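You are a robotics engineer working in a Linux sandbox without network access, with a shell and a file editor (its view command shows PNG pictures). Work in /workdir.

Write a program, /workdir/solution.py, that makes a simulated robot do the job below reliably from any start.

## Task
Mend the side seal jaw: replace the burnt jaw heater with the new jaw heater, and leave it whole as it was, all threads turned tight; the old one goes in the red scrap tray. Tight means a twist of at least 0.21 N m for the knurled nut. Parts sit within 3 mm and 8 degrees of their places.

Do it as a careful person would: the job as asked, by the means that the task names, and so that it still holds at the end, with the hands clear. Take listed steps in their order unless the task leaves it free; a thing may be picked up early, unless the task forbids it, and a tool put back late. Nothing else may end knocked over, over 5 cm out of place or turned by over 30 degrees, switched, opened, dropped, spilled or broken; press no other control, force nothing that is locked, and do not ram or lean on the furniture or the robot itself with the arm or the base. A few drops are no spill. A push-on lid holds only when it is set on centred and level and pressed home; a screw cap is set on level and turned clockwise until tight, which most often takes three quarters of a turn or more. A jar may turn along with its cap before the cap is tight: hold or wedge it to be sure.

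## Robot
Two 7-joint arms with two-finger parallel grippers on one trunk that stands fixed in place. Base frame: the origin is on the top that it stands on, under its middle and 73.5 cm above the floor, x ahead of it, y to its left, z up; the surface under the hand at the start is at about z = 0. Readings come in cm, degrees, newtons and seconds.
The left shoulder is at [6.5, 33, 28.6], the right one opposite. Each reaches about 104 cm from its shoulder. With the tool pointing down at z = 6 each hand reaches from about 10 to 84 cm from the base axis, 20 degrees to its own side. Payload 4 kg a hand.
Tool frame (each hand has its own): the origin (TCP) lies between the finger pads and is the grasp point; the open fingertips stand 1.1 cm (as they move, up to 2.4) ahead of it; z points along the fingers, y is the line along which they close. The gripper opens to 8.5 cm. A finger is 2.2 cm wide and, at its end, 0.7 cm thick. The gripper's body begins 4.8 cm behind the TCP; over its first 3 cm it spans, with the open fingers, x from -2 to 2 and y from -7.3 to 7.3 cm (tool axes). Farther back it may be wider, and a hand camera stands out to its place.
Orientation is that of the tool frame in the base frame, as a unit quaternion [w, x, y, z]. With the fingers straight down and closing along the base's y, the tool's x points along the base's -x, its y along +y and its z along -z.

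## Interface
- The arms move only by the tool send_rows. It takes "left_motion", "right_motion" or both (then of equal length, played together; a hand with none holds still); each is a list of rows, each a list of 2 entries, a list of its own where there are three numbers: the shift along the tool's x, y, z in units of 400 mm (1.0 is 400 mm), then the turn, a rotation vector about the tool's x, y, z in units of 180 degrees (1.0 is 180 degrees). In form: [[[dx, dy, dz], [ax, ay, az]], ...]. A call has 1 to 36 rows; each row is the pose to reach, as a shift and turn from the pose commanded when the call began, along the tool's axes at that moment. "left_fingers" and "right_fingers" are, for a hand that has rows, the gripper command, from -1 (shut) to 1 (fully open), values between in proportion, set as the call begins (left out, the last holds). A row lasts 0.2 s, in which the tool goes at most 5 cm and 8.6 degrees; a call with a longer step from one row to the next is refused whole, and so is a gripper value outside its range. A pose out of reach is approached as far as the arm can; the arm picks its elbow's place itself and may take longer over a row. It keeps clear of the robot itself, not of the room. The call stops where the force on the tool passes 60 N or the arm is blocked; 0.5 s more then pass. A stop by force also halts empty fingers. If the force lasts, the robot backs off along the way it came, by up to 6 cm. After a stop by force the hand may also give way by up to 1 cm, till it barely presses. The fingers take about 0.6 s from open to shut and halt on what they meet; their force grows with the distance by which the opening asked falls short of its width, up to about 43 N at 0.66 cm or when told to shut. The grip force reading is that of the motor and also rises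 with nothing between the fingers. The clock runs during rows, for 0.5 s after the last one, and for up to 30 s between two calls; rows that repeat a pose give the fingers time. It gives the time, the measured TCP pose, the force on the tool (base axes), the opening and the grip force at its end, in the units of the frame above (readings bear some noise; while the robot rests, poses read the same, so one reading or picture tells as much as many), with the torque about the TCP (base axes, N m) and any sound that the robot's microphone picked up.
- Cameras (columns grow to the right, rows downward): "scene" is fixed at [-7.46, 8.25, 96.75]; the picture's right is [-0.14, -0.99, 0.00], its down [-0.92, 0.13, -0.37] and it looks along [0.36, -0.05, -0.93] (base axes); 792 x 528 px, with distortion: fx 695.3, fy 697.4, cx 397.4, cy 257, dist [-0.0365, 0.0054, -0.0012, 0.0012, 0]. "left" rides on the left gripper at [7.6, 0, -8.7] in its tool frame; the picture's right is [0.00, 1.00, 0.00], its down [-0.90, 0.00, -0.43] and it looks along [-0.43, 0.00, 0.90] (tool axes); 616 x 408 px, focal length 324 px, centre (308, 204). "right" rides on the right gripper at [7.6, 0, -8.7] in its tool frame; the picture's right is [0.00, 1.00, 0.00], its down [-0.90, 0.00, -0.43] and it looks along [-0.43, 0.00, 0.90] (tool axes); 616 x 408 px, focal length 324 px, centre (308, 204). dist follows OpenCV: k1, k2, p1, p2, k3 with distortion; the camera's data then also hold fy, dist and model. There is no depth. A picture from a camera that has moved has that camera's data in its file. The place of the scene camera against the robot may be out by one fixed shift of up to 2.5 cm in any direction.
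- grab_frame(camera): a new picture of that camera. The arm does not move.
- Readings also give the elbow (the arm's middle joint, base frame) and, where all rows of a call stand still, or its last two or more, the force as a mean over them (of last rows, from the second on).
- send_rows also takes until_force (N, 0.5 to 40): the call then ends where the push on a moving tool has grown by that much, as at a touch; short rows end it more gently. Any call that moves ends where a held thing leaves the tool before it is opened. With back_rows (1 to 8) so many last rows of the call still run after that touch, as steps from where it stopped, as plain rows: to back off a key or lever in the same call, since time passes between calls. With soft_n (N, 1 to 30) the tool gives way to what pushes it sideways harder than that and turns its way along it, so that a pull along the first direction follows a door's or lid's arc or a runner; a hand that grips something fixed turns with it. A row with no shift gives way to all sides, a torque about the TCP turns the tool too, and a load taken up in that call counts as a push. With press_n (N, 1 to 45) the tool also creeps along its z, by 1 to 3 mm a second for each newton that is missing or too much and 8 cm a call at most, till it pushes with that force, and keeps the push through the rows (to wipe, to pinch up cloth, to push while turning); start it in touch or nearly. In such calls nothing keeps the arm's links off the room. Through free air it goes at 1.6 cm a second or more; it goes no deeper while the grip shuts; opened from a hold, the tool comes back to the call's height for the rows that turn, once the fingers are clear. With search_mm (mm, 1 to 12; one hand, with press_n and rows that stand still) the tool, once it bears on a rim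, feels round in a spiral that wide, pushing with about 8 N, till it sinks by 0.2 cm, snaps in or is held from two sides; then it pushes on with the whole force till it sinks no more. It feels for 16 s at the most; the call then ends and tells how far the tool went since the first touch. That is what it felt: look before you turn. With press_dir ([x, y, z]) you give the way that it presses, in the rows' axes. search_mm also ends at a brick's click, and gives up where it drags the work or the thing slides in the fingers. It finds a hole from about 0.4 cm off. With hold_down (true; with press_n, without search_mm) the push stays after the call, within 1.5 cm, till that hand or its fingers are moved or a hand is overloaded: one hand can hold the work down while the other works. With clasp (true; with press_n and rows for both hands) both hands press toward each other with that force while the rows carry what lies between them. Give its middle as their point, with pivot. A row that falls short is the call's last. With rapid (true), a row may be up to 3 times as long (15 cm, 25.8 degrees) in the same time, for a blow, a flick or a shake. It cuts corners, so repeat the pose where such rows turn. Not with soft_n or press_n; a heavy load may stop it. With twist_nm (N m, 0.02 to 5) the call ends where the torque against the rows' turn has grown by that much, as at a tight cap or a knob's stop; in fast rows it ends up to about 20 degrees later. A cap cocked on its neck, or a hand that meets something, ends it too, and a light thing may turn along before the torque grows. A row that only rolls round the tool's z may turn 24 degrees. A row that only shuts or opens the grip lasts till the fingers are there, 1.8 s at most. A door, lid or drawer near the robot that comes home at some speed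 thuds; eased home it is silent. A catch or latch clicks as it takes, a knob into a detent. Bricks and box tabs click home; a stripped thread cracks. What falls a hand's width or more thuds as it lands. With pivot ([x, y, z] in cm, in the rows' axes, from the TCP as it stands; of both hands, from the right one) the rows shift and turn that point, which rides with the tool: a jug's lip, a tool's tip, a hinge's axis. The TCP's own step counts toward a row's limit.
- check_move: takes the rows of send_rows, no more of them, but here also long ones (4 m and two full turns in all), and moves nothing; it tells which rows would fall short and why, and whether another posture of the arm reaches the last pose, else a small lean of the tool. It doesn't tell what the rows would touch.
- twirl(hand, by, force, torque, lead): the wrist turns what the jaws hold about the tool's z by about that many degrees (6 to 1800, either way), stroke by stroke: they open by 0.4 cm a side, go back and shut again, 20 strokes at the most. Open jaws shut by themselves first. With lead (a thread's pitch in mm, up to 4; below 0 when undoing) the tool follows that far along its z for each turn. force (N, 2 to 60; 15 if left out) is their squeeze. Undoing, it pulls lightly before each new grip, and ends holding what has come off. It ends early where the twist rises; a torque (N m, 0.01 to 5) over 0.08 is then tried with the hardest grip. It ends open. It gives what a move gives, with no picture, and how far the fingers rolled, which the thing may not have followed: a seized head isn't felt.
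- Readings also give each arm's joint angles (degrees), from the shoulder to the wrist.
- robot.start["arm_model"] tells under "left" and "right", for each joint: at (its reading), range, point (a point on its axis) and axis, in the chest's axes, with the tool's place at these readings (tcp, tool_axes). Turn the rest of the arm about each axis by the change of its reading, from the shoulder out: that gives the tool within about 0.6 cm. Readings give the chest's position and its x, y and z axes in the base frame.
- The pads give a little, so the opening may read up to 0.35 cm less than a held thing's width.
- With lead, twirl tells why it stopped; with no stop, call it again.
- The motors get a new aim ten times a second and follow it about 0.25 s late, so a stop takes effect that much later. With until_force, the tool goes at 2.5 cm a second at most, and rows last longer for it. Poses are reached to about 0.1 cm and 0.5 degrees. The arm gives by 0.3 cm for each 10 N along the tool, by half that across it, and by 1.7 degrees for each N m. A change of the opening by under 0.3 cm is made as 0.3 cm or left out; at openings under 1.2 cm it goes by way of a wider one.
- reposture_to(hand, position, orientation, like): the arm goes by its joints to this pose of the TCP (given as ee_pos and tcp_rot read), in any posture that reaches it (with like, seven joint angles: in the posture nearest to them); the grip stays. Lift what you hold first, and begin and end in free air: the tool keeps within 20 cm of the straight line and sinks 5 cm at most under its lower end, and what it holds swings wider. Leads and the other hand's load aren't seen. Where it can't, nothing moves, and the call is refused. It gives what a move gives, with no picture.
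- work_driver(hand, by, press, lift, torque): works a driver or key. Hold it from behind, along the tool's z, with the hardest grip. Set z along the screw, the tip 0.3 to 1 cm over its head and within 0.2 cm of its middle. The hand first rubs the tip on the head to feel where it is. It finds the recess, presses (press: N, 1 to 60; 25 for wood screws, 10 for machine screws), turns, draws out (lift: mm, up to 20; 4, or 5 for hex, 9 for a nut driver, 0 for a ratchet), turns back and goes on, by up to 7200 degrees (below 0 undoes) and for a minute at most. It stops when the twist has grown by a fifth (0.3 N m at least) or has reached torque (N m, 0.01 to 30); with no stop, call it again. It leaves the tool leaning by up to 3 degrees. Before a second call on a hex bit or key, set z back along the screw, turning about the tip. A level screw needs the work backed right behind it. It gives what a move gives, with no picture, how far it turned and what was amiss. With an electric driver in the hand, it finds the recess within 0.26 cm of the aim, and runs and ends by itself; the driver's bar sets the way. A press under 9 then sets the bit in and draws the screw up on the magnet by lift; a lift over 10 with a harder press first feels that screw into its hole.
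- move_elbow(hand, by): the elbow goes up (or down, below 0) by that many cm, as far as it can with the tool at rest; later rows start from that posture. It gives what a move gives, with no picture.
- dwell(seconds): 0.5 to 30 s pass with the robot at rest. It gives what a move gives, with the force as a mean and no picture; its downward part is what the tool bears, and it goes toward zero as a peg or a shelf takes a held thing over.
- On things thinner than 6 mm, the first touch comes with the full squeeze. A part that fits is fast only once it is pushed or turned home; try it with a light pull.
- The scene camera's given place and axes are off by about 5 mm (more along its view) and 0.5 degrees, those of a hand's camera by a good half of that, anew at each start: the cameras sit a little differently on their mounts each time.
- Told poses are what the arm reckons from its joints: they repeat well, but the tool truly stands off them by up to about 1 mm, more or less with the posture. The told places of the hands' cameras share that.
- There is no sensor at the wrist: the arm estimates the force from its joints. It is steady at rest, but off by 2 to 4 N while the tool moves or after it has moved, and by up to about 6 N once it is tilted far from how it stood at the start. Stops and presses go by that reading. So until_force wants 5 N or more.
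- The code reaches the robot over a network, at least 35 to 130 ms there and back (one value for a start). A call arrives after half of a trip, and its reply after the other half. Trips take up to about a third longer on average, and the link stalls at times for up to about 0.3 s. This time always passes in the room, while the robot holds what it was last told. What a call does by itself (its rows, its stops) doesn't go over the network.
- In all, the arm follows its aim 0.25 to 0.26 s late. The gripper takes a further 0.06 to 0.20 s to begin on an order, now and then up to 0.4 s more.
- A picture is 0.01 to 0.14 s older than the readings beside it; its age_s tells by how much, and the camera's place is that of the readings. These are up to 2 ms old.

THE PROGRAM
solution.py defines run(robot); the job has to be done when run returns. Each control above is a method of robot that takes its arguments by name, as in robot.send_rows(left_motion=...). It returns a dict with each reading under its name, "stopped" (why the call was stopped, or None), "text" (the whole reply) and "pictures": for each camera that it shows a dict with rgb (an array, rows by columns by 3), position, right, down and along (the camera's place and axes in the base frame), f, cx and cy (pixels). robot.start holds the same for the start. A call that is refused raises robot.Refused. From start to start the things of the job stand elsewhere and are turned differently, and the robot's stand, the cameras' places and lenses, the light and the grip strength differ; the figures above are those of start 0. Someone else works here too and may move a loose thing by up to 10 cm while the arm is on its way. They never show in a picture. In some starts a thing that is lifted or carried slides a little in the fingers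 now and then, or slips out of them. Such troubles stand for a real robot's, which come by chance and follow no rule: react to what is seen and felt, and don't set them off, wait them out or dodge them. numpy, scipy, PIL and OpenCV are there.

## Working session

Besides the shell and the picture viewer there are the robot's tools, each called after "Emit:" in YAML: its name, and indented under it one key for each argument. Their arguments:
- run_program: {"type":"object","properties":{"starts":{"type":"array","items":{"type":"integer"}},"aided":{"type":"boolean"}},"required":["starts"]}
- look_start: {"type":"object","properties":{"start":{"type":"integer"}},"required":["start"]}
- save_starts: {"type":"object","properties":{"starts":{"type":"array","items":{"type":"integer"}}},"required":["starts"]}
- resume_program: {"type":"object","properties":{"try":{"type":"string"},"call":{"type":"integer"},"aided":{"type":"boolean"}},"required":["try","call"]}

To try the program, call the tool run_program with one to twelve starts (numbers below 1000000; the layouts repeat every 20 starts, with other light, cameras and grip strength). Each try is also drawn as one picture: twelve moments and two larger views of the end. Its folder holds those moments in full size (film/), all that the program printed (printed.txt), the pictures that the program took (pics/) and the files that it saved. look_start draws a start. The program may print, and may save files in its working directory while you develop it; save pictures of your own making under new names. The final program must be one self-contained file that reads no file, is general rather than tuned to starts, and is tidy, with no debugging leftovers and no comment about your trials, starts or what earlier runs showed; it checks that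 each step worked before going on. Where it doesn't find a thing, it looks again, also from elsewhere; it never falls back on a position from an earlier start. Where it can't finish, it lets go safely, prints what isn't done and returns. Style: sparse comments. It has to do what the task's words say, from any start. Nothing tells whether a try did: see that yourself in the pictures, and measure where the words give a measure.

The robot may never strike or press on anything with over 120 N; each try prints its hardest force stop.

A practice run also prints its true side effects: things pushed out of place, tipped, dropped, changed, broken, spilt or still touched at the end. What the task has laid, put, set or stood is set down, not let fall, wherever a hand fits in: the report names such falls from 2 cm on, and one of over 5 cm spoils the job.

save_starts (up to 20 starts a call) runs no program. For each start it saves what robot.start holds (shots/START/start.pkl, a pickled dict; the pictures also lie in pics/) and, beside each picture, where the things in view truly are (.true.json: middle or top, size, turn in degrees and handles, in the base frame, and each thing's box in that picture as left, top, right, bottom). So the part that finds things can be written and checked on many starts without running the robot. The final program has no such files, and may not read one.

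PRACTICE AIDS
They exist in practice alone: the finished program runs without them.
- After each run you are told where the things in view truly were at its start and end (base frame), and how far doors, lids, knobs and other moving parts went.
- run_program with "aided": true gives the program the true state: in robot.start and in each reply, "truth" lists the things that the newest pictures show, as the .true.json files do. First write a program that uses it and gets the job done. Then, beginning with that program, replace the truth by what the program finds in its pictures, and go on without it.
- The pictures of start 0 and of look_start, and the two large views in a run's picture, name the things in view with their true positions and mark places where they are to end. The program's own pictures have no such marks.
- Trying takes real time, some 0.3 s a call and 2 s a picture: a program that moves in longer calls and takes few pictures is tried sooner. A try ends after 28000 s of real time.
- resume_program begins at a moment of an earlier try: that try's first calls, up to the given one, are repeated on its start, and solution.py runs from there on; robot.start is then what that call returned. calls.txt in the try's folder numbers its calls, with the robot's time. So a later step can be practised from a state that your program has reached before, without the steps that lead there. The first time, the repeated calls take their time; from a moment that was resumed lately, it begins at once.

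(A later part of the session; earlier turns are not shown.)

```bash
cd /workdir && cat src/c_vision.py
```

```text
# ---------------------------------------------------------------- vision

def sample(image, uv, border=0.):
    if uv.shape[1] > 30000:
        return np.hstack([sample(image, part, border) for part in np.array_split(uv, 2, axis=1)])
    return cv2.remap(image, uv.astype(np.float32), None, cv2.INTER_LINEAR, borderMode=cv2.BORDER_CONSTANT, borderValue=border)


def grown(mask, by):
    return cv2.dilate(mask, cv2.getStructuringElement(cv2.MORPH_ELLIPSE, (2 * by + 1, 2 * by + 1)))


class View:
    """A picture from a hand camera, sorted into colours, with the hand masked out."""

    def __init__(self, picture, tool, gap, mount):
        rgb = np.ascontiguousarray(picture['rgb'])
        self.f, self.centre = picture['f'], np.array([picture['cx'], picture['cy']]) - 0.5
        if picture.get('dist') is not None:
            ideal = np.array([[self.f, 0, self.centre[0]], [0, self.f, self.centre[1]], [0, 0, 1]])
            real = ideal.copy()
            real[1, 1] = picture.get('fy', self.f)
            rgb = cv2.undistort(rgb, real, np.array(picture['dist']), None, ideal)
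        self.rgb = cv2.GaussianBlur(rgb.astype(np.float32), (0, 0), 0.8)
        self.slopes = [cv2.Sobel(self.rgb, -1, dx, 1 - dx, scale=1 / 8) for dx in (1, 0)]
        self.told = Pose(picture['position'], np.array([picture[k] for k in ('right', 'down', 'along')]).T)
        self.camera = self.told * mount
        self.clear = 1 - self.outline(hand_outline(gap), tool)
        self.blockers, self.explained = [], np.zeros_like(self.clear)
        self.sort_colours()

    def sort_colours(self):
        r, g, b = np.moveaxis(self.rgb, 2, 0)
        self.light = light = r + g + b + 20
        red, blue = (r - g) / light, (b - g) / light
        bluish = (blue - red > 0.04) & (blue > 0.015) & (self.clear > 0)
        usual = [np.median(c[bluish]) for c in (blue - red, blue, light)] if bluish.any() else (0.1, 0.06, 400)
        table = ramp(np.minimum((blue - red) / usual[0], blue / usual[1]), 0.3, 0.6)
        around = cv2.blur(light * table, (41, 41)) / (cv2.blur(table, (41, 41)) + 1e-3)
        self.thing = thing = 1 - table * ramp(np.abs(np.log((np.abs(around) + 30) / (light + 30))), 0.4, 0.2)
        tints = dict(yellow=ramp(-blue - 0.5 * red, 0, 0.05) * ramp(red, -0.08, -0.03), red=ramp(red, 0.12, 0.22),
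                     brown=ramp(red + 0.6 * blue, 0.02, 0.05) * ramp(red, 0.3, 0.2), green=ramp(-red, 0.08, 0.15) * thing)
        tints['steel'] = thing * (1 - np.max(list(tints.values()), 0))
        tints['white'] = tints['steel'] * ramp(light / usual[2], 0.8, 1.2)
        tints['dark'] = thing * ramp(light / usual[2], 0.8, 0.5) * (1 - tints['red'])
        self.tints = tints

    def shade(self, tint):
        return (self.thing * (1 + self.tints[tint]) / 2).astype(np.float32)

    def despite(self, known):
        """A copy in which known things (model, solid, pose) hide what is behind them, and their edges and colours count for nothing."""
        view, expected = copy.copy(self), np.zeros_like(self.thing)
        view.blockers, view.explained = [(solid, pose.inverse()) for _, solid, pose in known], np.zeros_like(self.clear)
        for model, _, pose in known:
            index = model.in_sight(pose.inverse().apply(self.camera.p))
            half = model.tangents[index] * model.length[index, None] / 2
            ends = np.stack([self.pixels(pose.apply(model.points[index] + s * half)) for s in (1, -1)], 1)
            cv2.polylines(view.explained, np.round(ends).astype(np.int32), False, 1, 3)
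            for tint in set(model.tints) - {'hole'}:
                expected = np.maximum(expected, grown(self.outline(model.prisms(tint), pose), 2) * self.tints[tint])
        busy = (np.linalg.norm(np.concatenate(self.slopes, 2), axis=2) > 7) & (grown(view.explained, 2) == 0)
        busy = cv2.morphologyEx(busy.astype(np.uint8), cv2.MORPH_CLOSE, np.ones((17, 17), np.uint8))
        view.thing = self.thing * (1 - np.maximum(expected, view.explained) * (1 - busy))
        return view

    def hidden(self, points):
        return np.any([np.zeros(len(points), bool)] + [solid.hides(back.apply(points), back.apply(self.camera.p)) for solid, back in self.blockers], 0)

    def pixels(self, points):
        q = self.camera.inverse().apply(points)
        return q[..., :2] / np.maximum(q[..., 2:], 0.5) * self.f + self.centre

    def outline(self, shape, pose):
        mask = np.zeros(self.rgb.shape[:2], np.uint8)
        for prism in shape:
            cv2.fillConvexPoly(mask, cv2.convexHull(np.round(self.pixels(pose.apply(corners(prism)))).astype(np.int32)), 1)
        return mask

    def hide(self, shape, pose):
        self.clear &= 1 - grown(self.outline(shape, pose), 2)

    def edges(self, model, pose, reach):
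        """For each edge point in sight: its offset in pixels to the best edge near it, and how that offset changes with the pose."""
        index = model.in_sight(pose.inverse().apply(self.camera.p))
        seen_from = self.camera.inverse() * pose
        q = seen_from.apply(model.points[index])
        uv = q[:, :2] / np.maximum(q[:, 2:], 0.5) * self.f + self.centre
        h, w = self.clear.shape
        ok = (q[:, 2] > 2) & (np.abs(uv - [w / 2, h / 2]) < [w / 2 - 4, h / 2 - 4]).all(1)
        pixel = tuple(np.round(uv[ok, ::-1]).astype(int).T)
        ok[ok] = (self.clear[pixel] > self.explained[pixel]) & ~self.hidden(pose.apply(model.points[index[ok]]))
        index, q, uv = index[ok], q[ok], uv[ok]
        if len(index) == 0:
            return None
        t = model.tangents[index] @ seen_from.R.T
        t = t[:, :2] - q[:, :2] / q[:, 2:] * t[:, 2:]
        size = np.linalg.norm(t, axis=1)
        t /= size[:, None] + 1e-9
        n = t[:, ::-1] * [1, -1]
        steps = np.arange(-reach - 1, reach + 1.1, 0.5)
        gx, gy = (sample(g, uv[:, None] + steps[:, None] * n[:, None]) for g in self.slopes)
        across, along = (np.linalg.norm(gx * d[:, None, None, 0] + gy * d[:, None, None, 1], axis=2) for d in (n, t))
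        middle = across[:, 1:-1]
        peak = (middle >= across[:, :-2]) & (middle > across[:, 2:]) & (middle > 2 * along[:, 1:-1]) & (middle > 4)
        worth = peak * np.minimum(middle, 25) ** 0.5 * np.exp(-0.7 * (steps[1:-1] / reach) ** 2)
        k, rows = worth.argmax(1) + 1, np.arange(len(index))
        a, b, c = (across[rows, k + j] for j in (-1, 0, 1))
        offset = np.where(worth.max(1) > 0, steps[k] + 0.25 * (a - c) / np.minimum(a - 2 * b + c, -1e-6), 99.)
        pull = np.c_[n, -(n * q[:, :2]).sum(1) / q[:, 2]] * self.f / q[:, 2:]
        local = pull @ seen_from.R
        weight = np.minimum(model.length[index] * size * self.f / q[:, 2], 6) / 6
        return dict(index=index, offset=offset, weight=weight, trust=weight * np.minimum(b / 15, 1),
                    uv=uv,  #dbg
                    change=np.c_[local, np.cross(model.points[index], local), -pull, -np.cross(q, pull)])

    def evidence(self, model, pose, owners=None):
        """How much of the model's edges is in sight, and the share of that with an edge on it in the picture."""
        found = self.edges(model, pose, 1.5)
        if found is None:
            return 0., 0.
        weight = found['weight'] if owners is None else found['weight'] * np.isin(model.owner[found['index']], owners)
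        return weight.sum(), float((weight * (np.abs(found['offset']) < 1.2)).sum() / (weight.sum() + 2))

    def support(self, model, pose, owners=None):
        return self.evidence(model, pose, owners)[1]

    def contrast(self, model, pose):
        """How much better the model's colours fit inside its silhouette than around it."""
        whole = self.outline(model.shape, pose)
        seen, ring = (whole & self.clear) > 0, (grown(whole, 4) > grown(whole, 1)) & (self.clear > 0)
        inside, around = np.zeros(seen.sum()), np.zeros(ring.sum())
        for tint in set(model.tints) - {'hole'}:
            part, shade = self.outline(model.prisms(tint), pose), self.shade(tint)
            inside = np.maximum(inside, part[seen] * shade[seen])
            around = np.maximum(around, grown(part, 4)[ring] * shade[ring])
        return float(inside.sum() / (len(inside) + 10) - around.sum() / (len(around) + 10))


def sweep(model, rest, views, places, yaws, step, count=3):
    """The poses, among the rest pose at all places and yaws, whose outline best fits the colours."""
    inner, outer, tints = model.probes(rest.inverse().apply(100 * UP), min(0.9 * step + 0.1, 0.6))
    scores = np.zeros((len(yaws), len(places)))
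    for view in views if len(places) else ():
        seen = np.flatnonzero(sample(view.thing * view.clear, view.pixels(places + rest.p)[None])[0] > 0.4)
        seen = seen[~view.hidden(places[seen] + rest.p)]
        for tint in set(tints) if len(seen) else ():
            image = np.where(view.clear, view.shade(tint), np.float32('nan'))
            for row, yaw in zip(scores, yaws):
                pose = flat([0, 0, 0], yaw) * rest
                a, b = (sample(image, view.pixels(places[seen, None] + pose.apply(p[tints == tint])), np.nan) for p in (inner, outer))
                row[seen] += np.nansum(a - b, axis=1)
    found = []
    while len(found) < count and scores.max(initial=0) > 3:
        j, k = np.unravel_index(scores.argmax(), scores.shape)
        found.append(flat(places[k], yaws[j]) * rest)
        scores[np.ix_(np.abs(wrap(yaws - yaws[j])) < 45, apart(places, places[k]) < 4 * step)] = 0
    return found


def fit(model, pose, views, freedom, reaches=(10, 6, 4, 2, 2), axes=np.eye(3), mount_freedom=(1e-5,) * 6):
    """Moves the pose, and perhaps the camera on its mount, till the model's edges lie on those in the pictures.

    A freedom gives the expected spread of the shifts along and the turns about the axes.
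    """
    spread = np.r_[freedom, mount_freedom] * np.tile([1, 1, 1, np.pi / 180, np.pi / 180, np.pi / 180], 2)
    basis = np.eye(12)
    basis[:3, :3] = basis[3:6, 3:6] = axes.T @ pose.R
    prior = basis.T @ np.diag(spread ** -2) @ basis
    total, start, cameras = np.zeros(12), pose, [view.camera for view in views]
    for reach in reaches:
        found = [e for e in (view.edges(model, pose, reach) for view in views) if e]
        if not found:
            break
        J, offset, trust = (np.concatenate([e[key] for e in found]) for key in ('change', 'offset', 'trust'))
        step = np.zeros(12)
        for scale in (1.5, 1, 0.7, 0.5, 0.5):
            w = trust * np.maximum(1 - ((offset - J @ step) / (scale * reach + 0.3)) ** 2, 0) ** 2 * (offset < 90)
            step = np.linalg.solve(J.T @ (J * w[:, None]) + prior, J.T @ (w * offset) - prior @ total)
        total += step
        pose = start.nudged(total[:6])
        for view, camera in zip(views, cameras):
            view.camera = camera.nudged(total[6:])
    return pose


def rating(model, pose, views):
    amounts, shares = np.array([view.evidence(model, pose) for view in views]).T
    contrasts = np.array([view.contrast(model, pose) if amount else 0 for view, amount in zip(views, amounts)])
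    return float(amounts @ (0.65 * shares + 0.35 * contrasts) / (amounts.sum() + 1e-6))


def best_fit(model, guesses, views, freedom, jump=0., **options):
    """The best of the fits from all guesses, tried again from a jump away; with its rating."""
    best = (None, -1.)
    for _ in range(3):
        before = best[1]
        for guess in guesses:
            pose = fit(model, guess, views, freedom, **options)
            best = max(best, (pose, rating(model, pose, views)), key=lambda found: found[1])
        if not jump or best[1] < max(before + 0.03, 0.2):
            break
        yaw = bearing(best[0].R[:, 0])
        guesses = [Pose(best[0].p + jump * heading(yaw + d), best[0].R) for d in (0, 90, 180, 270)]
    return best


ON_TABLE = (1, 1, 0.001, 0.01, 0.01, 5)
ANYHOW = (1, 1, 0.7, 6, 6, 6)
```

```bash
cd /workdir && cat src/d_robot.py src/e_world.py
```

```text
# ---------------------------------------------------------------- the robot

class Link:
    """Passes calls on to the robot, keeps the newest readings and limits how long the job may go on."""

    def __init__(self, robot):
        self.robot, self.state, self.calls = robot, dict(robot.start), 0
        self.max_clock, self.max_calls = self.state['clock'] + 3000., 2500

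    def call(self, name, **args):
        self.calls += 1
        if self.calls > self.max_calls or self.state['clock'] > self.max_clock:
            raise GiveUp('it is taking too long')
        try:
            reply = getattr(self.robot, name)(**args)
        except self.robot.Refused as why:
            raise Failed(f'refused: {why}') from None
        self.state.update(reply)
        trace(self, name, args, reply)  #dbg
        return reply


class Arm:
    UPPER, FORE, WRIST = 42.08, 31.43, 30.95

    def __init__(self, link, side):
        self.link, self.side, self.mount = link, side, Pose()
        self.sign = 1 if side == 'left' else -1
        self.shoulder = np.array([6., 33. * self.sign, 28.6])

    def reading(self, name):
        return self.link.state[f'{self.side}_{name}']

    @property
    def pose(self):
        return Pose(self.reading('ee_pos'), Rot.from_quat(np.roll(self.reading('tcp_rot'), -1)).as_matrix())

    @property
    def gap(self):
        return self.reading('finger_gap')

    def posture(self, tool):
        """Joint angles with the elbow up, and the distance from shoulder to wrist."""
        w = tool.p - self.WRIST * tool.R[:, 2] - self.shoulder
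        d = np.linalg.norm(w)
        q4 = np.arccos(np.clip((d * d - self.UPPER ** 2 - self.FORE ** 2) / (2 * self.UPPER * self.FORE), -1, 1))
        q2 = np.arccos(w[2] / d) - np.arctan2(self.FORE * np.sin(q4), self.UPPER + self.FORE * np.cos(q4))
        q1, q2, q4 = bearing(w), np.degrees(q2), np.degrees(q4)
        M = (turn('z', q1) @ turn('y', q2 + q4)).T @ tool.R @ np.diag([-1., -1., 1.])
        q5, q6, q7 = bearing(M[:, 2]), np.degrees(np.arccos(np.clip(M[2, 2], -1, 1))), bearing([-M[2, 0], M[2, 1]])
        return np.array([-self.sign * q1, q2, 0., q4, self.sign * q5, q6, self.sign * q7]), d

    def margin(self, tool):
        """How far a pose lies inside the arm's reach, roughly in cm."""
        q, d = self.posture(tool)
        return min(d - 24.8, 73. - d, (112 - q[5]) / 4, (q[5] - 4) / 2, (165 - abs(q[6])) / 6, (130 - abs(q[4])) / 6)

    def easy_yaw(self, p):
        """The yaw at which the last joint is in mid range."""
        return bearing(p - self.shoulder) + 180

    def view(self):
        picture = self.link.call('grab_frame', camera=self.side)['pictures'][self.side]
        return View(picture, self.pose, self.gap, self.mount)

    def send(self, rows, gap=None, **options):
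        """Plays rows of shifts and turns; returns why it stopped, if it did."""
        rows = [[[float(v) / 40 for v in shift], [float(v) / 180 for v in twist]] for shift, twist in rows]
        if gap is not None:
            options[f'{self.side}_fingers'] = float(np.clip(gap / 4.25 - 1, -1, 1))
        return self.link.call('send_rows', **{f'{self.side}_motion': rows}, **options)['stopped']

    def follow(self, poses, step=3., gap=None, **options):
        """Goes through the poses along straight lines."""
        rows = []
        for a, b in zip([self.pose] + poses, poses):
            twist = Rot.from_matrix(a.R.T @ b.R).as_rotvec()
            n = int(max(np.linalg.norm(b.p - a.p) / step, a.angle_to(b) / 7.8)) + 1
            rows += [a.nudged(np.r_[a.R.T @ (b.p - a.p), twist] * t) for t in np.arange(1, n + 1) / n]
        for k in range(0, len(rows), 36):
            steps = [self.pose.inverse() * row for row in rows[k:k + 36]]
            stop = self.send([(s.p, Rot.from_matrix(s.R).as_rotvec(degrees=True)) for s in steps], gap, **options)
            if stop:
                return stop
        return None

    def route(self, goal):
        """Poses from here to the goal that keep off the shoulder and turn the way that the last joint allows."""
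        ends = (self.pose, goal)
        (yaw0, pitch0), (yaw1, pitch1) = map(yaw_pitch, ends)
        a, b = wrap(yaw0 - self.easy_yaw(ends[0].p)), wrap(yaw1 - self.easy_yaw(goal.p))
        swing = abs(wrap(self.easy_yaw(goal.p) - self.easy_yaw(ends[0].p)))
        n = int(max(apart(goal.p, ends[0].p) / 2.8, np.hypot(abs(b - a) + swing, pitch1 - pitch0) / 7.5)) + 1
        nearest, poses = min(28, *(apart(end.p, self.shoulder) for end in ends)), []
        for t in np.arange(n + 1) / n:
            p = ends[0].p + (goal.p - ends[0].p) * t
            p = p + heading(bearing(p - self.shoulder)) * max(0, nearest - apart(p, self.shoulder))
            poses.append(down(p, self.easy_yaw(p) + a + (b - a) * t, pitch0 + (pitch1 - pitch0) * t))
        return poses

    def repose(self, tool):
        self.link.call('reposture_to', hand=self.side, position=[float(v) for v in tool.p],
                       orientation=[float(v) for v in np.roll(Rot.from_matrix(tool.R).as_quat(), 1)],
                       like=[float(v) for v in self.posture(tool)[0]])

    def fingers(self, gap):
        return self.send([STILL], gap)

    def roll(self, deg, sink=0., gap=None):
        """Turns about the tool's axis, clockwise seen from above; the fingers move first."""
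        n = int(abs(deg) / 23.5) + 1
        return self.send([STILL] + [([0, 0, sink * t], [0, 0, deg * t]) for t in np.arange(1, n + 1) / n], gap)


# ---------------------------------------------------------------- what is known about the bench

class Thing:
    """Its seat is its pose on its base, which is another thing or an arm; with no base, in the robot's frame."""
    round, rests = False, (np.eye(3),)

    def __init__(self, name, shape, solid=None):
        self.name, self.shape, self.solid = name, shape, Model(solid or shape)
        self.base, self.seat, self.level, self.lost = None, None, True, False

    @property
    def pose(self):
        return self.seat if self.base is None else self.base.pose * self.seat

    def resting(self, R):
        """The pose in which it lies on the table at the origin, turned by R."""
        return Pose(-min((corners(prism) @ R[2]).min() for prism in self.shape) * UP, R)


class Part(Thing):
    """A thing to handle. Its axis is the long one, or the one it is round about; holds are places along that."""

    def __init__(self, name, shape, axis, holds, rests, home, entry):
        super().__init__(name, shape)
        self.axis, self.round, self.holds, self.rests = axis, axis == 2, holds, rests
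        self.home, self.entry, self.engaged, self.jammed = home, entry, 0, False

    def turns_needed(self, pose):
        """Quarter turns from this pose to upright."""
        if pose.R[2, 2] > 0.7:
            return 0
        return 1 if (abs(pose.R[2, self.axis]) < 0.7) == self.round else 2


class Bench:
    """A plan of the bench: where bare table has been seen, where something unknown stands, and how high the known things are."""
    CELL, CORNER, SIZE, TALL = 0.5, np.array([-30., -85.]), (280, 360), 27.

    def __init__(self, things):
        self.things, self.models = things, {}
        self.cells = np.concatenate([np.moveaxis(np.indices(self.SIZE), 0, -1) * self.CELL + self.CORNER, np.zeros(self.SIZE + (1,))], -1)
        self.bare, self.covered = np.zeros(self.SIZE, np.uint8), np.zeros(self.SIZE, np.uint8)
        self.robot = (apart(self.cells, 0) < 9) | (apart(np.abs(self.cells), np.array([6, 33, 0])) < 7.5)

    def parts_on(self, base):
        return [thing for thing in self.things if thing.base is base]

    def model(self, thing):
        """The model of a thing with all that sits on it."""
        parts = self.parts_on(thing)
        key = (thing.name, *[(part.name, *np.round(part.seat.p, 2)) for part in parts])
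        if key not in self.models:
            self.models[key] = Model(sum((moved(part.shape, *part.seat.p[::2]) for part in parts), thing.shape))
        return self.models[key]

    def prisms_of(self, part):
        """Which prisms are the part's in the model of its base."""
        if part.base is None:
            return None
        before = itertools.takewhile(lambda other: other is not part, self.parts_on(part.base))
        return len(part.base.shape) + sum(len(other.shape) for other in before) + np.arange(len(part.shape))

    def standing(self, but=None):
        return [thing for thing in self.things if thing is not but and not thing.lost and not isinstance(thing.base, Arm)]

    def known(self, but=None):
        return [(self.model(thing) if thing.base is None else thing.solid, thing.solid, thing.pose) for thing in self.standing(but)]

    def absorb(self, view):
        known = np.zeros_like(view.clear)
        for thing in self.standing():
            known |= view.outline(thing.shape, thing.pose)
        uv, usable = view.pixels(self.cells), 1 - grown(known | 1 - view.clear, 8)
        self.bare |= sample(view.clear * (1 - view.thing), uv) > 0.8
        self.covered |= sample(usable * view.thing * (view.tints['green'] < 0.7), uv) > 0.8

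    def at(self, plan, points):
        index = np.clip(np.round((points[..., :2] - self.CORNER) / self.CELL).astype(int), 0, np.array(self.SIZE) - 1)
        return plan[index[..., 0], index[..., 1]]

    def heights(self, slack=0., but=None):
        unknown = cv2.morphologyEx(self.covered & 1 - self.bare, cv2.MORPH_CLOSE, np.ones((5, 5), np.uint8))
        plan = np.maximum(cv2.morphologyEx(unknown, cv2.MORPH_OPEN, np.ones((9, 9), np.uint8)), self.robot).astype(np.float32) * self.TALL
        for thing in self.standing(but):
            for prism in thing.solid.shape:
                points, mask = thing.pose.apply(corners(prism)), np.zeros(self.SIZE, np.uint8)
                hull = cv2.convexHull(np.round((points[:, 1::-1] - self.CORNER[::-1]) / self.CELL * 16).astype(np.int32))
                plan = np.maximum(plan, cv2.fillConvexPoly(mask, hull, 1, shift=4) * np.float32(points[:, 2].max()))
        return grown(plan, int(round(slack / self.CELL)))

    def lowest(self, heights, points, tool):
        """The least height of the TCP at which these points of the tool frame clear the heights."""
        points = tool.apply(points)
        return float((self.at(heights, points) - points[:, 2]).max() + tool.p[2])

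    def room(self):
        """How far each cell is from anything but bare table."""
        bare = cv2.morphologyEx(self.bare, cv2.MORPH_CLOSE, np.ones((7, 7), np.uint8)) & (self.heights() == 0) & (self.cells[..., 0] > 6)
        return cv2.distanceTransform(bare, cv2.DIST_L2, 5) * self.CELL

    def places(self, thing, centre, radius, step):
        """Points on which a thing could lie, leaving out unknown obstacles and its own twins."""
        points = disc(centre, radius, step)
        if isinstance(thing, Part):
            points[:, 2] = self.at(self.heights(but=thing), points)
            for other in self.standing(thing):
                if isinstance(other, Part) and other.shape is thing.shape:
                    points = points[apart(points, other.pose.p) > 2]
        return points[points[:, 2] < 14]
```

```bash
cd /workdir && cat src/f_job.py
```

```text
# ---------------------------------------------------------------- moving and looking

class Worker:
    """Moves one arm at a time over the bench and keeps track of the things on it."""

    def __init__(self, robot, things):
        self.link, self.bench = Link(robot), Bench(things)
        self.arms = [Arm(self.link, 'left'), Arm(self.link, 'right')]

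    @property
    def held(self):
        return next(iter(self.bench.parts_on(self.arm)), None)

    def lose(self, part):
        part.seat, part.base, part.level, part.lost = part.pose, None, False, True

    def check(self, stop, expected=False):
        """Raises if what was held has gone, or if the move was stopped when it should not have been."""
        part = self.held
        if part and ('left the tool' in (stop or '') or self.arm.gap < 0.8):
            self.lose(part)
            raise Failed(f'the {part.name} slipped out of the fingers')
        if stop and not expected:
            raise Failed(stop)
        return stop

    def moving_points(self, gap=None):
        points = hand_points(max(self.arm.gap, gap or 0))
        return np.vstack([points, self.held.seat.apply(self.bench.model(self.held).points[::3])]) if self.held else points

    def travel(self, goal, gap=None):
        """Goes to a pose in free air, no higher than the things on the way require."""
        arm, start = self.arm, self.arm.pose
        if apart(goal.p, start.p) > 0.8 or start.angle_to(goal) > 5:
            route, points, heights = arm.route(goal), self.moving_points(gap), np.maximum(self.bench.heights(2.5), 1.5)
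            z = maximum_filter1d([self.bench.lowest(heights, points, pose) + 2 for pose in route], 3)
            z = np.maximum(z, min(start.p[2], goal.p[2]) if self.held else [pose.p[2] for pose in route])
            z = np.minimum(np.maximum.accumulate(z), np.maximum.accumulate(z[::-1])[::-1])
            route = [Pose(at_height(pose.p, height), pose.R) for pose, height in zip(route, z)]
            if z[0] > start.p[2] + 0.3:
                self.check(arm.follow([start.raised(z[0] - start.p[2])], 1.2 if self.held else 2.5))
            self.check(arm.follow(route[1:] + [goal] * bool(z[-1] <= goal.p[2]), gap=gap))
        for tolerance in (0.12, 0.2, 0.4):
            opened = gap is None or abs(arm.gap - gap) < 0.35
            if np.linalg.norm(arm.pose.p - goal.p) < tolerance and arm.pose.angle_to(goal) < 5 * tolerance and opened:
                break
            self.check(arm.follow([arm.pose] * (not opened) + [goal], 2, gap))
        if np.linalg.norm(arm.pose.p - goal.p) > 0.6:
            raise Failed('the arm fell short')

    def touch(self, goal, step=0.2, force=6):
        """Goes on slowly; tells whether something was met on the way."""
        return bool(self.check(self.arm.follow([goal], step, until_force=force), expected=True))

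    def use(self, arm):
        if arm is not self.arm:
            self.stand_by()
            self.arm = arm

    def stand_by(self):
        p = at_height(self.arm.shoulder + 34 * heading(self.arm.sign * 40), 36)
        self.travel(down(p, self.arm.easy_yaw(p)))

    def look(self):
        """Takes a picture, and notes where a held part now sits in the fingers."""
        view, part = self.arm.view(), self.held
        if part:
            self.measure_hold(part, view)
            view.hide(part.shape, part.pose)
        self.bench.absorb(view)
        return view

    def measure_hold(self, part, view):
        tool, model = self.arm.pose, self.bench.model(part)
        slid = [Pose(part.seat.p + z * UP, part.seat.R) for z in (0, -0.4, 0.4, 0.8, 1.2)]
        pose, score = best_fit(model, [tool * grip for grip in slid], [view], (0.1, 0.05, 0.5, 0.01, 0.01, 0.01), axes=tool.R)
        if view.support(model, pose) < 0.7:
            swung = [tool * Pose(R=turn('y', a)) * grip for a in (0, 7, -7, 15, -15) for grip in slid[::2]]
            other, better = best_fit(model, swung, [view], (0.4, 0.05, 0.5, 0.01, 5, 0.01), axes=tool.R)
            if better > score + 0.08:
                pose, score = other, better
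        note('hold', part, pose, score, view, model)  #dbg
        if view.support(model, pose) > 0.3:
            grip = tool.inverse() * pose
            part.seat = Pose(grip.p * [1, 0, 1], grip.R)

    def viewpoint(self, p, yaws):
        """A pose within reach at or near p, clear of everything below."""
        heights, points, inward = self.bench.heights(1.5), self.moving_points(), heading(bearing(self.arm.shoulder - p))
        inward *= np.sign(apart(p, self.arm.shoulder) - 42)
        options = []
        for back, (rank, yaw) in itertools.product((0, 3, 6, 10, 15, 22, 30, 40), enumerate(yaws)):
            tool = down(p + back * inward, yaw)
            rise = max(0, self.bench.lowest(heights, points, tool) + 1.5 - p[2])
            tool = tool.raised(rise)
            options.append((back + rise + 2 * rank + 20 * max(0, 1.5 - self.arm.margin(tool)), tool))
        return min(options, key=lambda option: option[0])[1]

    def look_at(self, thing, swing=0.):
        pose, easy = thing.pose, self.arm.easy_yaw(thing.pose.p)
        axis = pose.R[:, 2 if thing.round else 0]
        if abs(axis[2]) > 0.7:
            yaws = [easy + swing + d for d in (0, 45, -45, 90, -90, 135, -135)]
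        else:
            yaw = easy + wrap(bearing(axis) - easy, 180)
            yaws = [yaw + swing, yaw - swing, yaw + swing + 180]
        p = at_height(pose.p, 2 * pose.p[2] + 8 + 4 * (not thing.level) if isinstance(thing, Part) else 20)
        if self.held:
            p += 5 * heading(yaws[0] + 90) + 3 * UP
        self.travel(self.viewpoint(p, yaws), None if self.held else 5.5)
        return self.look()

    def candidates(self, thing, view, rests, centre, radius, step):
        """Rough poses for a thing around a centre, turned by up to a quarter turn from how it last lay."""
        places, found = self.bench.places(thing, centre, radius, step), []
        for R in rests:
            yaws = np.zeros(1) if thing.round and abs(R[2, 2]) > 0.9 else np.arange(-90, 90, 7.5)
            found += view.sweep(self.bench.model(thing), thing.resting(R), places, yaws, step)
        return found

    def rests(self, thing):
        return [turn('z', bearing(thing.seat.R[:, 0])) @ R for R in thing.rests]

    def sight(self, thing, view):
        """Finds a thing that lies level near where it was; tells whether it did."""
        model = self.bench.model(thing)
        pose, score = best_fit(model, [thing.seat], [view], ON_TABLE, axes=np.eye(3))
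        if score < 0.68 or apart(pose.p, thing.seat.p) > 0.6:
            guesses = [pose] + self.candidates(thing, view, [thing.seat.R], thing.seat.p, 13, 0.5)
            pose, score = best_fit(model, guesses, [view], ON_TABLE, 1.2)
        note('sight', thing, pose, score, view, model)  #dbg
        if score > 0.48:
            thing.seat = pose
        return score > 0.48

    def examine(self, part):
        """Finds from two sides how a part lies after a fall; tells whether it did."""
        model, views = self.bench.model(part), [self.look_at(part, swing) for swing in (50, 0)]
        guesses = [part.seat] + [pose for view in views for pose in self.candidates(part, view, self.rests(part), part.seat.p, 4, 0.3)]
        pose, score = best_fit(model, guesses, views, ANYHOW, 0.6)
        lean = Rot.align_vectors([UP], [max(np.vstack([pose.R.T, -pose.R.T]), key=lambda v: v[2])])[0]
        if part.round and abs(pose.R[2, 2]) < 0.7:
            lean = Rot.align_vectors([pose.R[:, 2] * [1, 1, 0]], [pose.R[:, 2]])[0]
        lying = part.resting(lean.as_matrix() @ pose.R)
        floors = np.unique(self.bench.at(self.bench.heights(but=part), disc(pose.p, 1.5, 0.5)))
        level, same = best_fit(model, [Pose(at_height(pose.p, z) + lying.p, lying.R) for z in floors], views, ON_TABLE)
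        note('examine', part, pose, score, views[-1], model)  #dbg
        note('levelled', part, level, same, views[-1], model)  #dbg
        if score > 0.42:
            part.seat, part.level = (level, True) if same > score - 0.06 else (pose, False)
        return score > 0.42

    def shows(self, part, view, least=0.35):
        """Whether a picture from close by shows the part where it should be; corrects the place a little."""
        whole = part.base or part
        model = self.bench.model(whole)
        pose, score = best_fit(model, [whole.seat], [view], (0.3, 0.3, 0.001, 0.01, 0.01, 1.5), 0.5 * (whole is part))
        support = view.support(model, pose, self.bench.prisms_of(part))
        note(f'shows {part.name} {support:.2f}', whole, pose, score, view, model)  #dbg
        if support < least or apart(pose.p, whole.seat.p) > 0.9:
            return False
        whole.seat = pose
        return True

    def locate(self, thing):
        """Looks at a thing, or at its base, till it lies where it was expected; returns the last picture."""
        for _ in range(5):
            if thing.lost:
                self.search(thing)
            whole = thing.base or thing
            before = whole.seat
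            if not whole.level and not self.examine(whole):
                whole.lost = True
                continue
            view = self.look_at(whole)
            if whole.level and not self.sight(whole, view):
                whole.lost = True
            elif apart(whole.seat.p, before.p) < 1.5 and whole.seat.angle_to(before) < (360 if whole.round else 15):
                return view
        raise Failed(f'the {thing.name} does not stay put')

    def tour(self):
        """High poses from which the arm sees its side of the bench."""
        for radius, angle in ((42, -25), (42, 25), (56, 10), (56, -25)):
            p = at_height(self.arm.shoulder + radius * heading(self.arm.sign * angle), 36)
            yield from (down(p, self.arm.easy_yaw(p) + d) for d in (0, 110, -110))

    def search(self, thing):
        """Looks for a lost thing around its last place, then all over the bench with both arms."""
        last, model, tried = thing.seat, self.bench.model(thing), []
        if isinstance(thing, Part):
            thing.seat = Pose(at_height(last.p, self.bench.lowest(self.bench.heights(), model.points, last)), last.R)
            if self.examine(thing):
                thing.lost = False
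                return
        for arm in [self.arm] if self.held else sorted(self.arms, key=lambda arm: arm is not self.arm):
            self.use(arm)
            near = [self.viewpoint(at_height(last.p, 27), [arm.easy_yaw(last.p) + d]) for d in (-60, 90)]
            for tool in near * bool(arm.margin(near[0]) > 0 and apart(near[0].p, last.p) < 15) + list(self.tour()):
                self.use(arm)
                self.travel(tool, None if self.held else 8.5)
                view, thing.seat = self.look(), last
                guesses = self.candidates(thing, view, self.rests(thing), tool.p, 36, 0.6)
                found = sorted((best_fit(model, [guess], [view], ON_TABLE) for guess in guesses), key=lambda f: -f[1])
                for pose, score in found[:3]:
                    note('candidate', thing, pose, score, view, model)  #dbg
                    if score < 0.36 or any(apart(pose.p, p) < 2.5 for p in tried):
                        continue
                    thing.seat = pose
                    if not self.held:
                        self.use(max(self.arms, key=lambda a: min(a.margin(down(pose.p + 8 * UP, a.easy_yaw(pose.p))), 1 + (a is arm))))
                    if self.examine(thing) if isinstance(thing, Part) else self.sight(thing, self.look_at(thing)):
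                        thing.lost = False
                        return
                    tried.append(pose.p)
        raise GiveUp(f'the {thing.name} is nowhere to be seen')


# ---------------------------------------------------------------- handling

class Handler(Worker):
    """Takes parts, turns them over and puts them down."""

    def width(self, part, pose, tool):
        q = (tool.inverse() * pose).apply(self.bench.model(part).points)
        q = q[(np.abs(q[:, 0]) < 1.1) & (np.abs(q[:, 2] - 0.5) < 1.85)]
        return float(np.ptp(q[:, 1])) if len(q) else 0.

    def grasps(self, arm, part, pose, pitch, holds):
        """Tool poses that close across the part's axis, the easiest first."""
        axis, easy = pose.R[:, part.axis], arm.easy_yaw(pose.p)
        if part.round and abs(axis[2]) > 0.7:
            yaws = easy + np.array([0, 30, -30, 60, -60, 90, -90, 120, -120, 150, -150])
        else:
            yaw = easy + wrap(bearing(pose.R[:, 2] if abs(axis[2]) > 0.7 else axis) - easy, 180)
            yaws = [yaw, yaw + 180]
        bottom = pose.apply(self.bench.model(part).points)[:, 2].min()
        for hold, yaw in itertools.product(holds, yaws):
            tool = down(pose.p + hold * axis, yaw, pitch).nudged([0, 0, 0.5 * abs(np.sin(np.radians(pitch))) - 1.75, 0, 0, 0])
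            yield tool.raised(max(0, bottom + 0.2 - tool.apply(hand_points(2))[:, 2].min()))

    def workable(self, arm, tool, gap, heights, margin=0.7):
        return (min(arm.margin(tool), arm.margin(tool.raised(8)) + 0.5) > margin
                and self.bench.lowest(heights, hand_points(gap), tool) < tool.p[2] + 0.02)

    def plan(self, arm, part, pose, heights, pitches, holds, margin=0.7):
        """Workable grasps, each with an opening and the pitch to let go with; a change of pitch has to help the part upright."""
        for pitch, release in pitches:
            for tool in self.grasps(arm, part, pose, pitch, holds):
                after = down(tool.p, yaw_pitch(tool)[0], release) * tool.inverse() * pose
                if pitch != release and (part.turns_needed(after) >= part.turns_needed(pose) or after.p[2] > tool.p[2]):
                    continue
                for spare in (2.2, 1.2):
                    gap = self.width(part, pose, tool) + spare
                    if gap < 8.5 and self.workable(arm, tool, gap, heights, margin):
                        yield tool, gap, release
                        break

    def onward(self, arm, part, pose, heights, margin=0.7):
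        """The grasps that come next: the usual ones for an upright part, else those that turn it over."""
        if part.turns_needed(pose) == 0:
            return self.plan(arm, part, pose, heights, [(0, 0)], part.holds[:1], margin)
        holds = part.holds[:1] if part.round else part.holds[1:]
        return self.plan(arm, part, pose, heights, [(-55, 35), (35, -55), (-62, 28), (28, -62)], holds, margin)

    def approach(self, part, tool, gap):
        """Brings the open fingers round a part and makes sure that it is there."""
        self.travel(tool.raised(3.5), gap)
        if self.touch(tool, 0.5, 10):
            raise Failed(f'the fingers met something above the {part.name}')
        before = part.pose.p
        if not self.shows(part, self.look()):
            raise Failed(f'the {part.name} is not between the fingers')
        tool = Pose(tool.p + part.pose.p - before, tool.R)
        if np.linalg.norm(tool.p - self.arm.pose.p) > 0.15:
            self.check(self.arm.follow([tool]))

    def close_on(self, part):
        width = self.width(part, part.pose, self.arm.pose)
        self.arm.fingers(0)
        if abs(self.arm.gap - width + 0.05) > 0.45:
            self.arm.fingers(width + 2)
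            part.level = part.base is not None
            raise Failed(f'the fingers did not close on the {part.name}')
        grip = self.arm.pose.inverse() * part.pose
        across = max((grip.R[:, k] for k in range(3) if k != part.axis), key=lambda v: abs(v[1]))
        square = Rot.align_vectors([[0, np.sign(across[1]), 0]], [across])[0].as_matrix()
        part.base, part.seat = self.arm, Pose(grip.p * [1, 0, 1], square @ grip.R)

    def let_go(self, part, base=None, seat=None):
        self.arm.fingers(self.arm.gap + (1.1 if base and part.round else 1.8))
        part.base, part.seat = base, seat or part.pose

    def free_spot(self, part, pitch):
        """A tool pose nearby that sets the held part on bare table, where the main arm can go on with it."""
        arm, main, start, room = self.arm, self.arms[0], self.arm.pose, self.bench.room()
        heights, points, yaw = self.bench.heights(1.5), self.bench.model(part).points[::4], yaw_pitch(start)[0]
        bottom = (down([0, 0, 0], 0, pitch) * part.seat).apply(points)[:, 2].min()
        spots = disc(start.p, 70, 1.5)
        spots = spots[(self.bench.at(room, spots) > 3) & np.all([np.abs(apart(spots, a.shoulder) - 45) < 20 for a in (arm, main)], 0)]
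        spots = spots[np.argsort(apart(spots, start.p))][:700]
        for clear, margin in ((3, 2.5), (1.5, 1)):
            for spot, swing in itertools.product(spots, (0, 30, -30, 60, -60, 90, -90, 120, -120, 150, -150, 180)):
                tool = down(at_height(spot, -bottom), yaw + swing, pitch)
                tool.p[:2] -= (tool.R @ part.seat.p)[:2]
                pose = tool * part.seat
                if (self.bench.at(room, pose.apply(points)).min() > clear and self.workable(arm, tool.raised(1), arm.gap + 2, heights, margin)
                        and next(self.onward(main, part, pose, heights, margin), None)):
                    return tool
        raise Failed(f'there is no room for the {part.name}')

    def put_down(self, part, pitch=0.):
        axis = part.seat.R[:, part.axis]
        tool = self.free_spot(part, pitch + wrap(bearing(axis[::-2]) - pitch, 90))
        self.travel(tool.raised(3))
        self.look()
        bottom = (tool * part.seat).apply(self.bench.model(part).points)[:, 2].min()
        if not self.touch(tool.raised(-bottom - 0.6)) or part.pose.apply(self.bench.model(part).points)[:, 2].min() > 1.5:
            raise Failed(f'the {part.name} did not meet the table')
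        self.let_go(part)
        part.level = pitch == 0 and part.seat.R[2, 2] > 0.99
        if part.level:
            part.seat = flat(at_height(part.seat.p, part.resting(np.eye(3)).p[2]), bearing(part.seat.R[:, 0]))

    def seating_pose(self, part, base, seat, yaws):
        """The tool pose that has the held part in a seat; a round part takes the first of the yaws that is in easy reach."""
        pose, grip = base.pose * seat, part.seat.inverse()
        tools = [pose * flat([0, 0, 0], yaw - yaw_pitch(pose * grip)[0]) * grip for yaw in yaws] if part.round else [pose * grip]
        return max(tools, key=lambda tool: min(self.arm.margin(tool), 2))

    def hover(self, base, where):
        """Takes the held part to a pose that depends on where a thing stands, and makes sure that it still stands there."""
        for _ in range(3):
            self.travel(where())
            before = base.seat
            if not self.sight(base, self.look()):
                self.locate(base)
            elif apart(base.seat.p, before.p) < 0.6:
                return
        raise Failed(f'the {base.name} does not stay put')

    def insert(self, part, base, seat, entry, yaws):
        """Lowers the held part into a seat that it first meets entry cm higher up, feeling for the way in."""
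        self.hover(base, lambda: self.seating_pose(part, base, seat, yaws()).raised(entry + 2))
        for attempt in range(6):
            if attempt % 2 == 0:
                self.check(self.arm.follow([self.arm.pose.raised(max(0, seat.p[2] + entry + 1 - part.pose.p[2]))], 1))
                self.travel(self.seating_pose(part, base, seat, yaws()).raised(entry + 1))
            else:
                self.check(self.arm.send([STILL] * 5, press_n=8, search_mm=5, press_dir=(-self.arm.pose.R[2]).tolist()), expected=True)
            if not self.touch(self.arm.pose.raised(seat.p[2] - 0.7 - part.pose.p[2])):
                raise Failed(f'the {part.name} met nothing')
            self.look()
            note(f'insert {attempt} {part.pose.p[2] - seat.p[2]:.2f}', part, part.pose)  #dbg
            if abs(part.pose.p[2] - seat.p[2]) < 0.35:
                return self.let_go(part, base, seat)
        raise Failed(f'the {part.name} does not go in')
```

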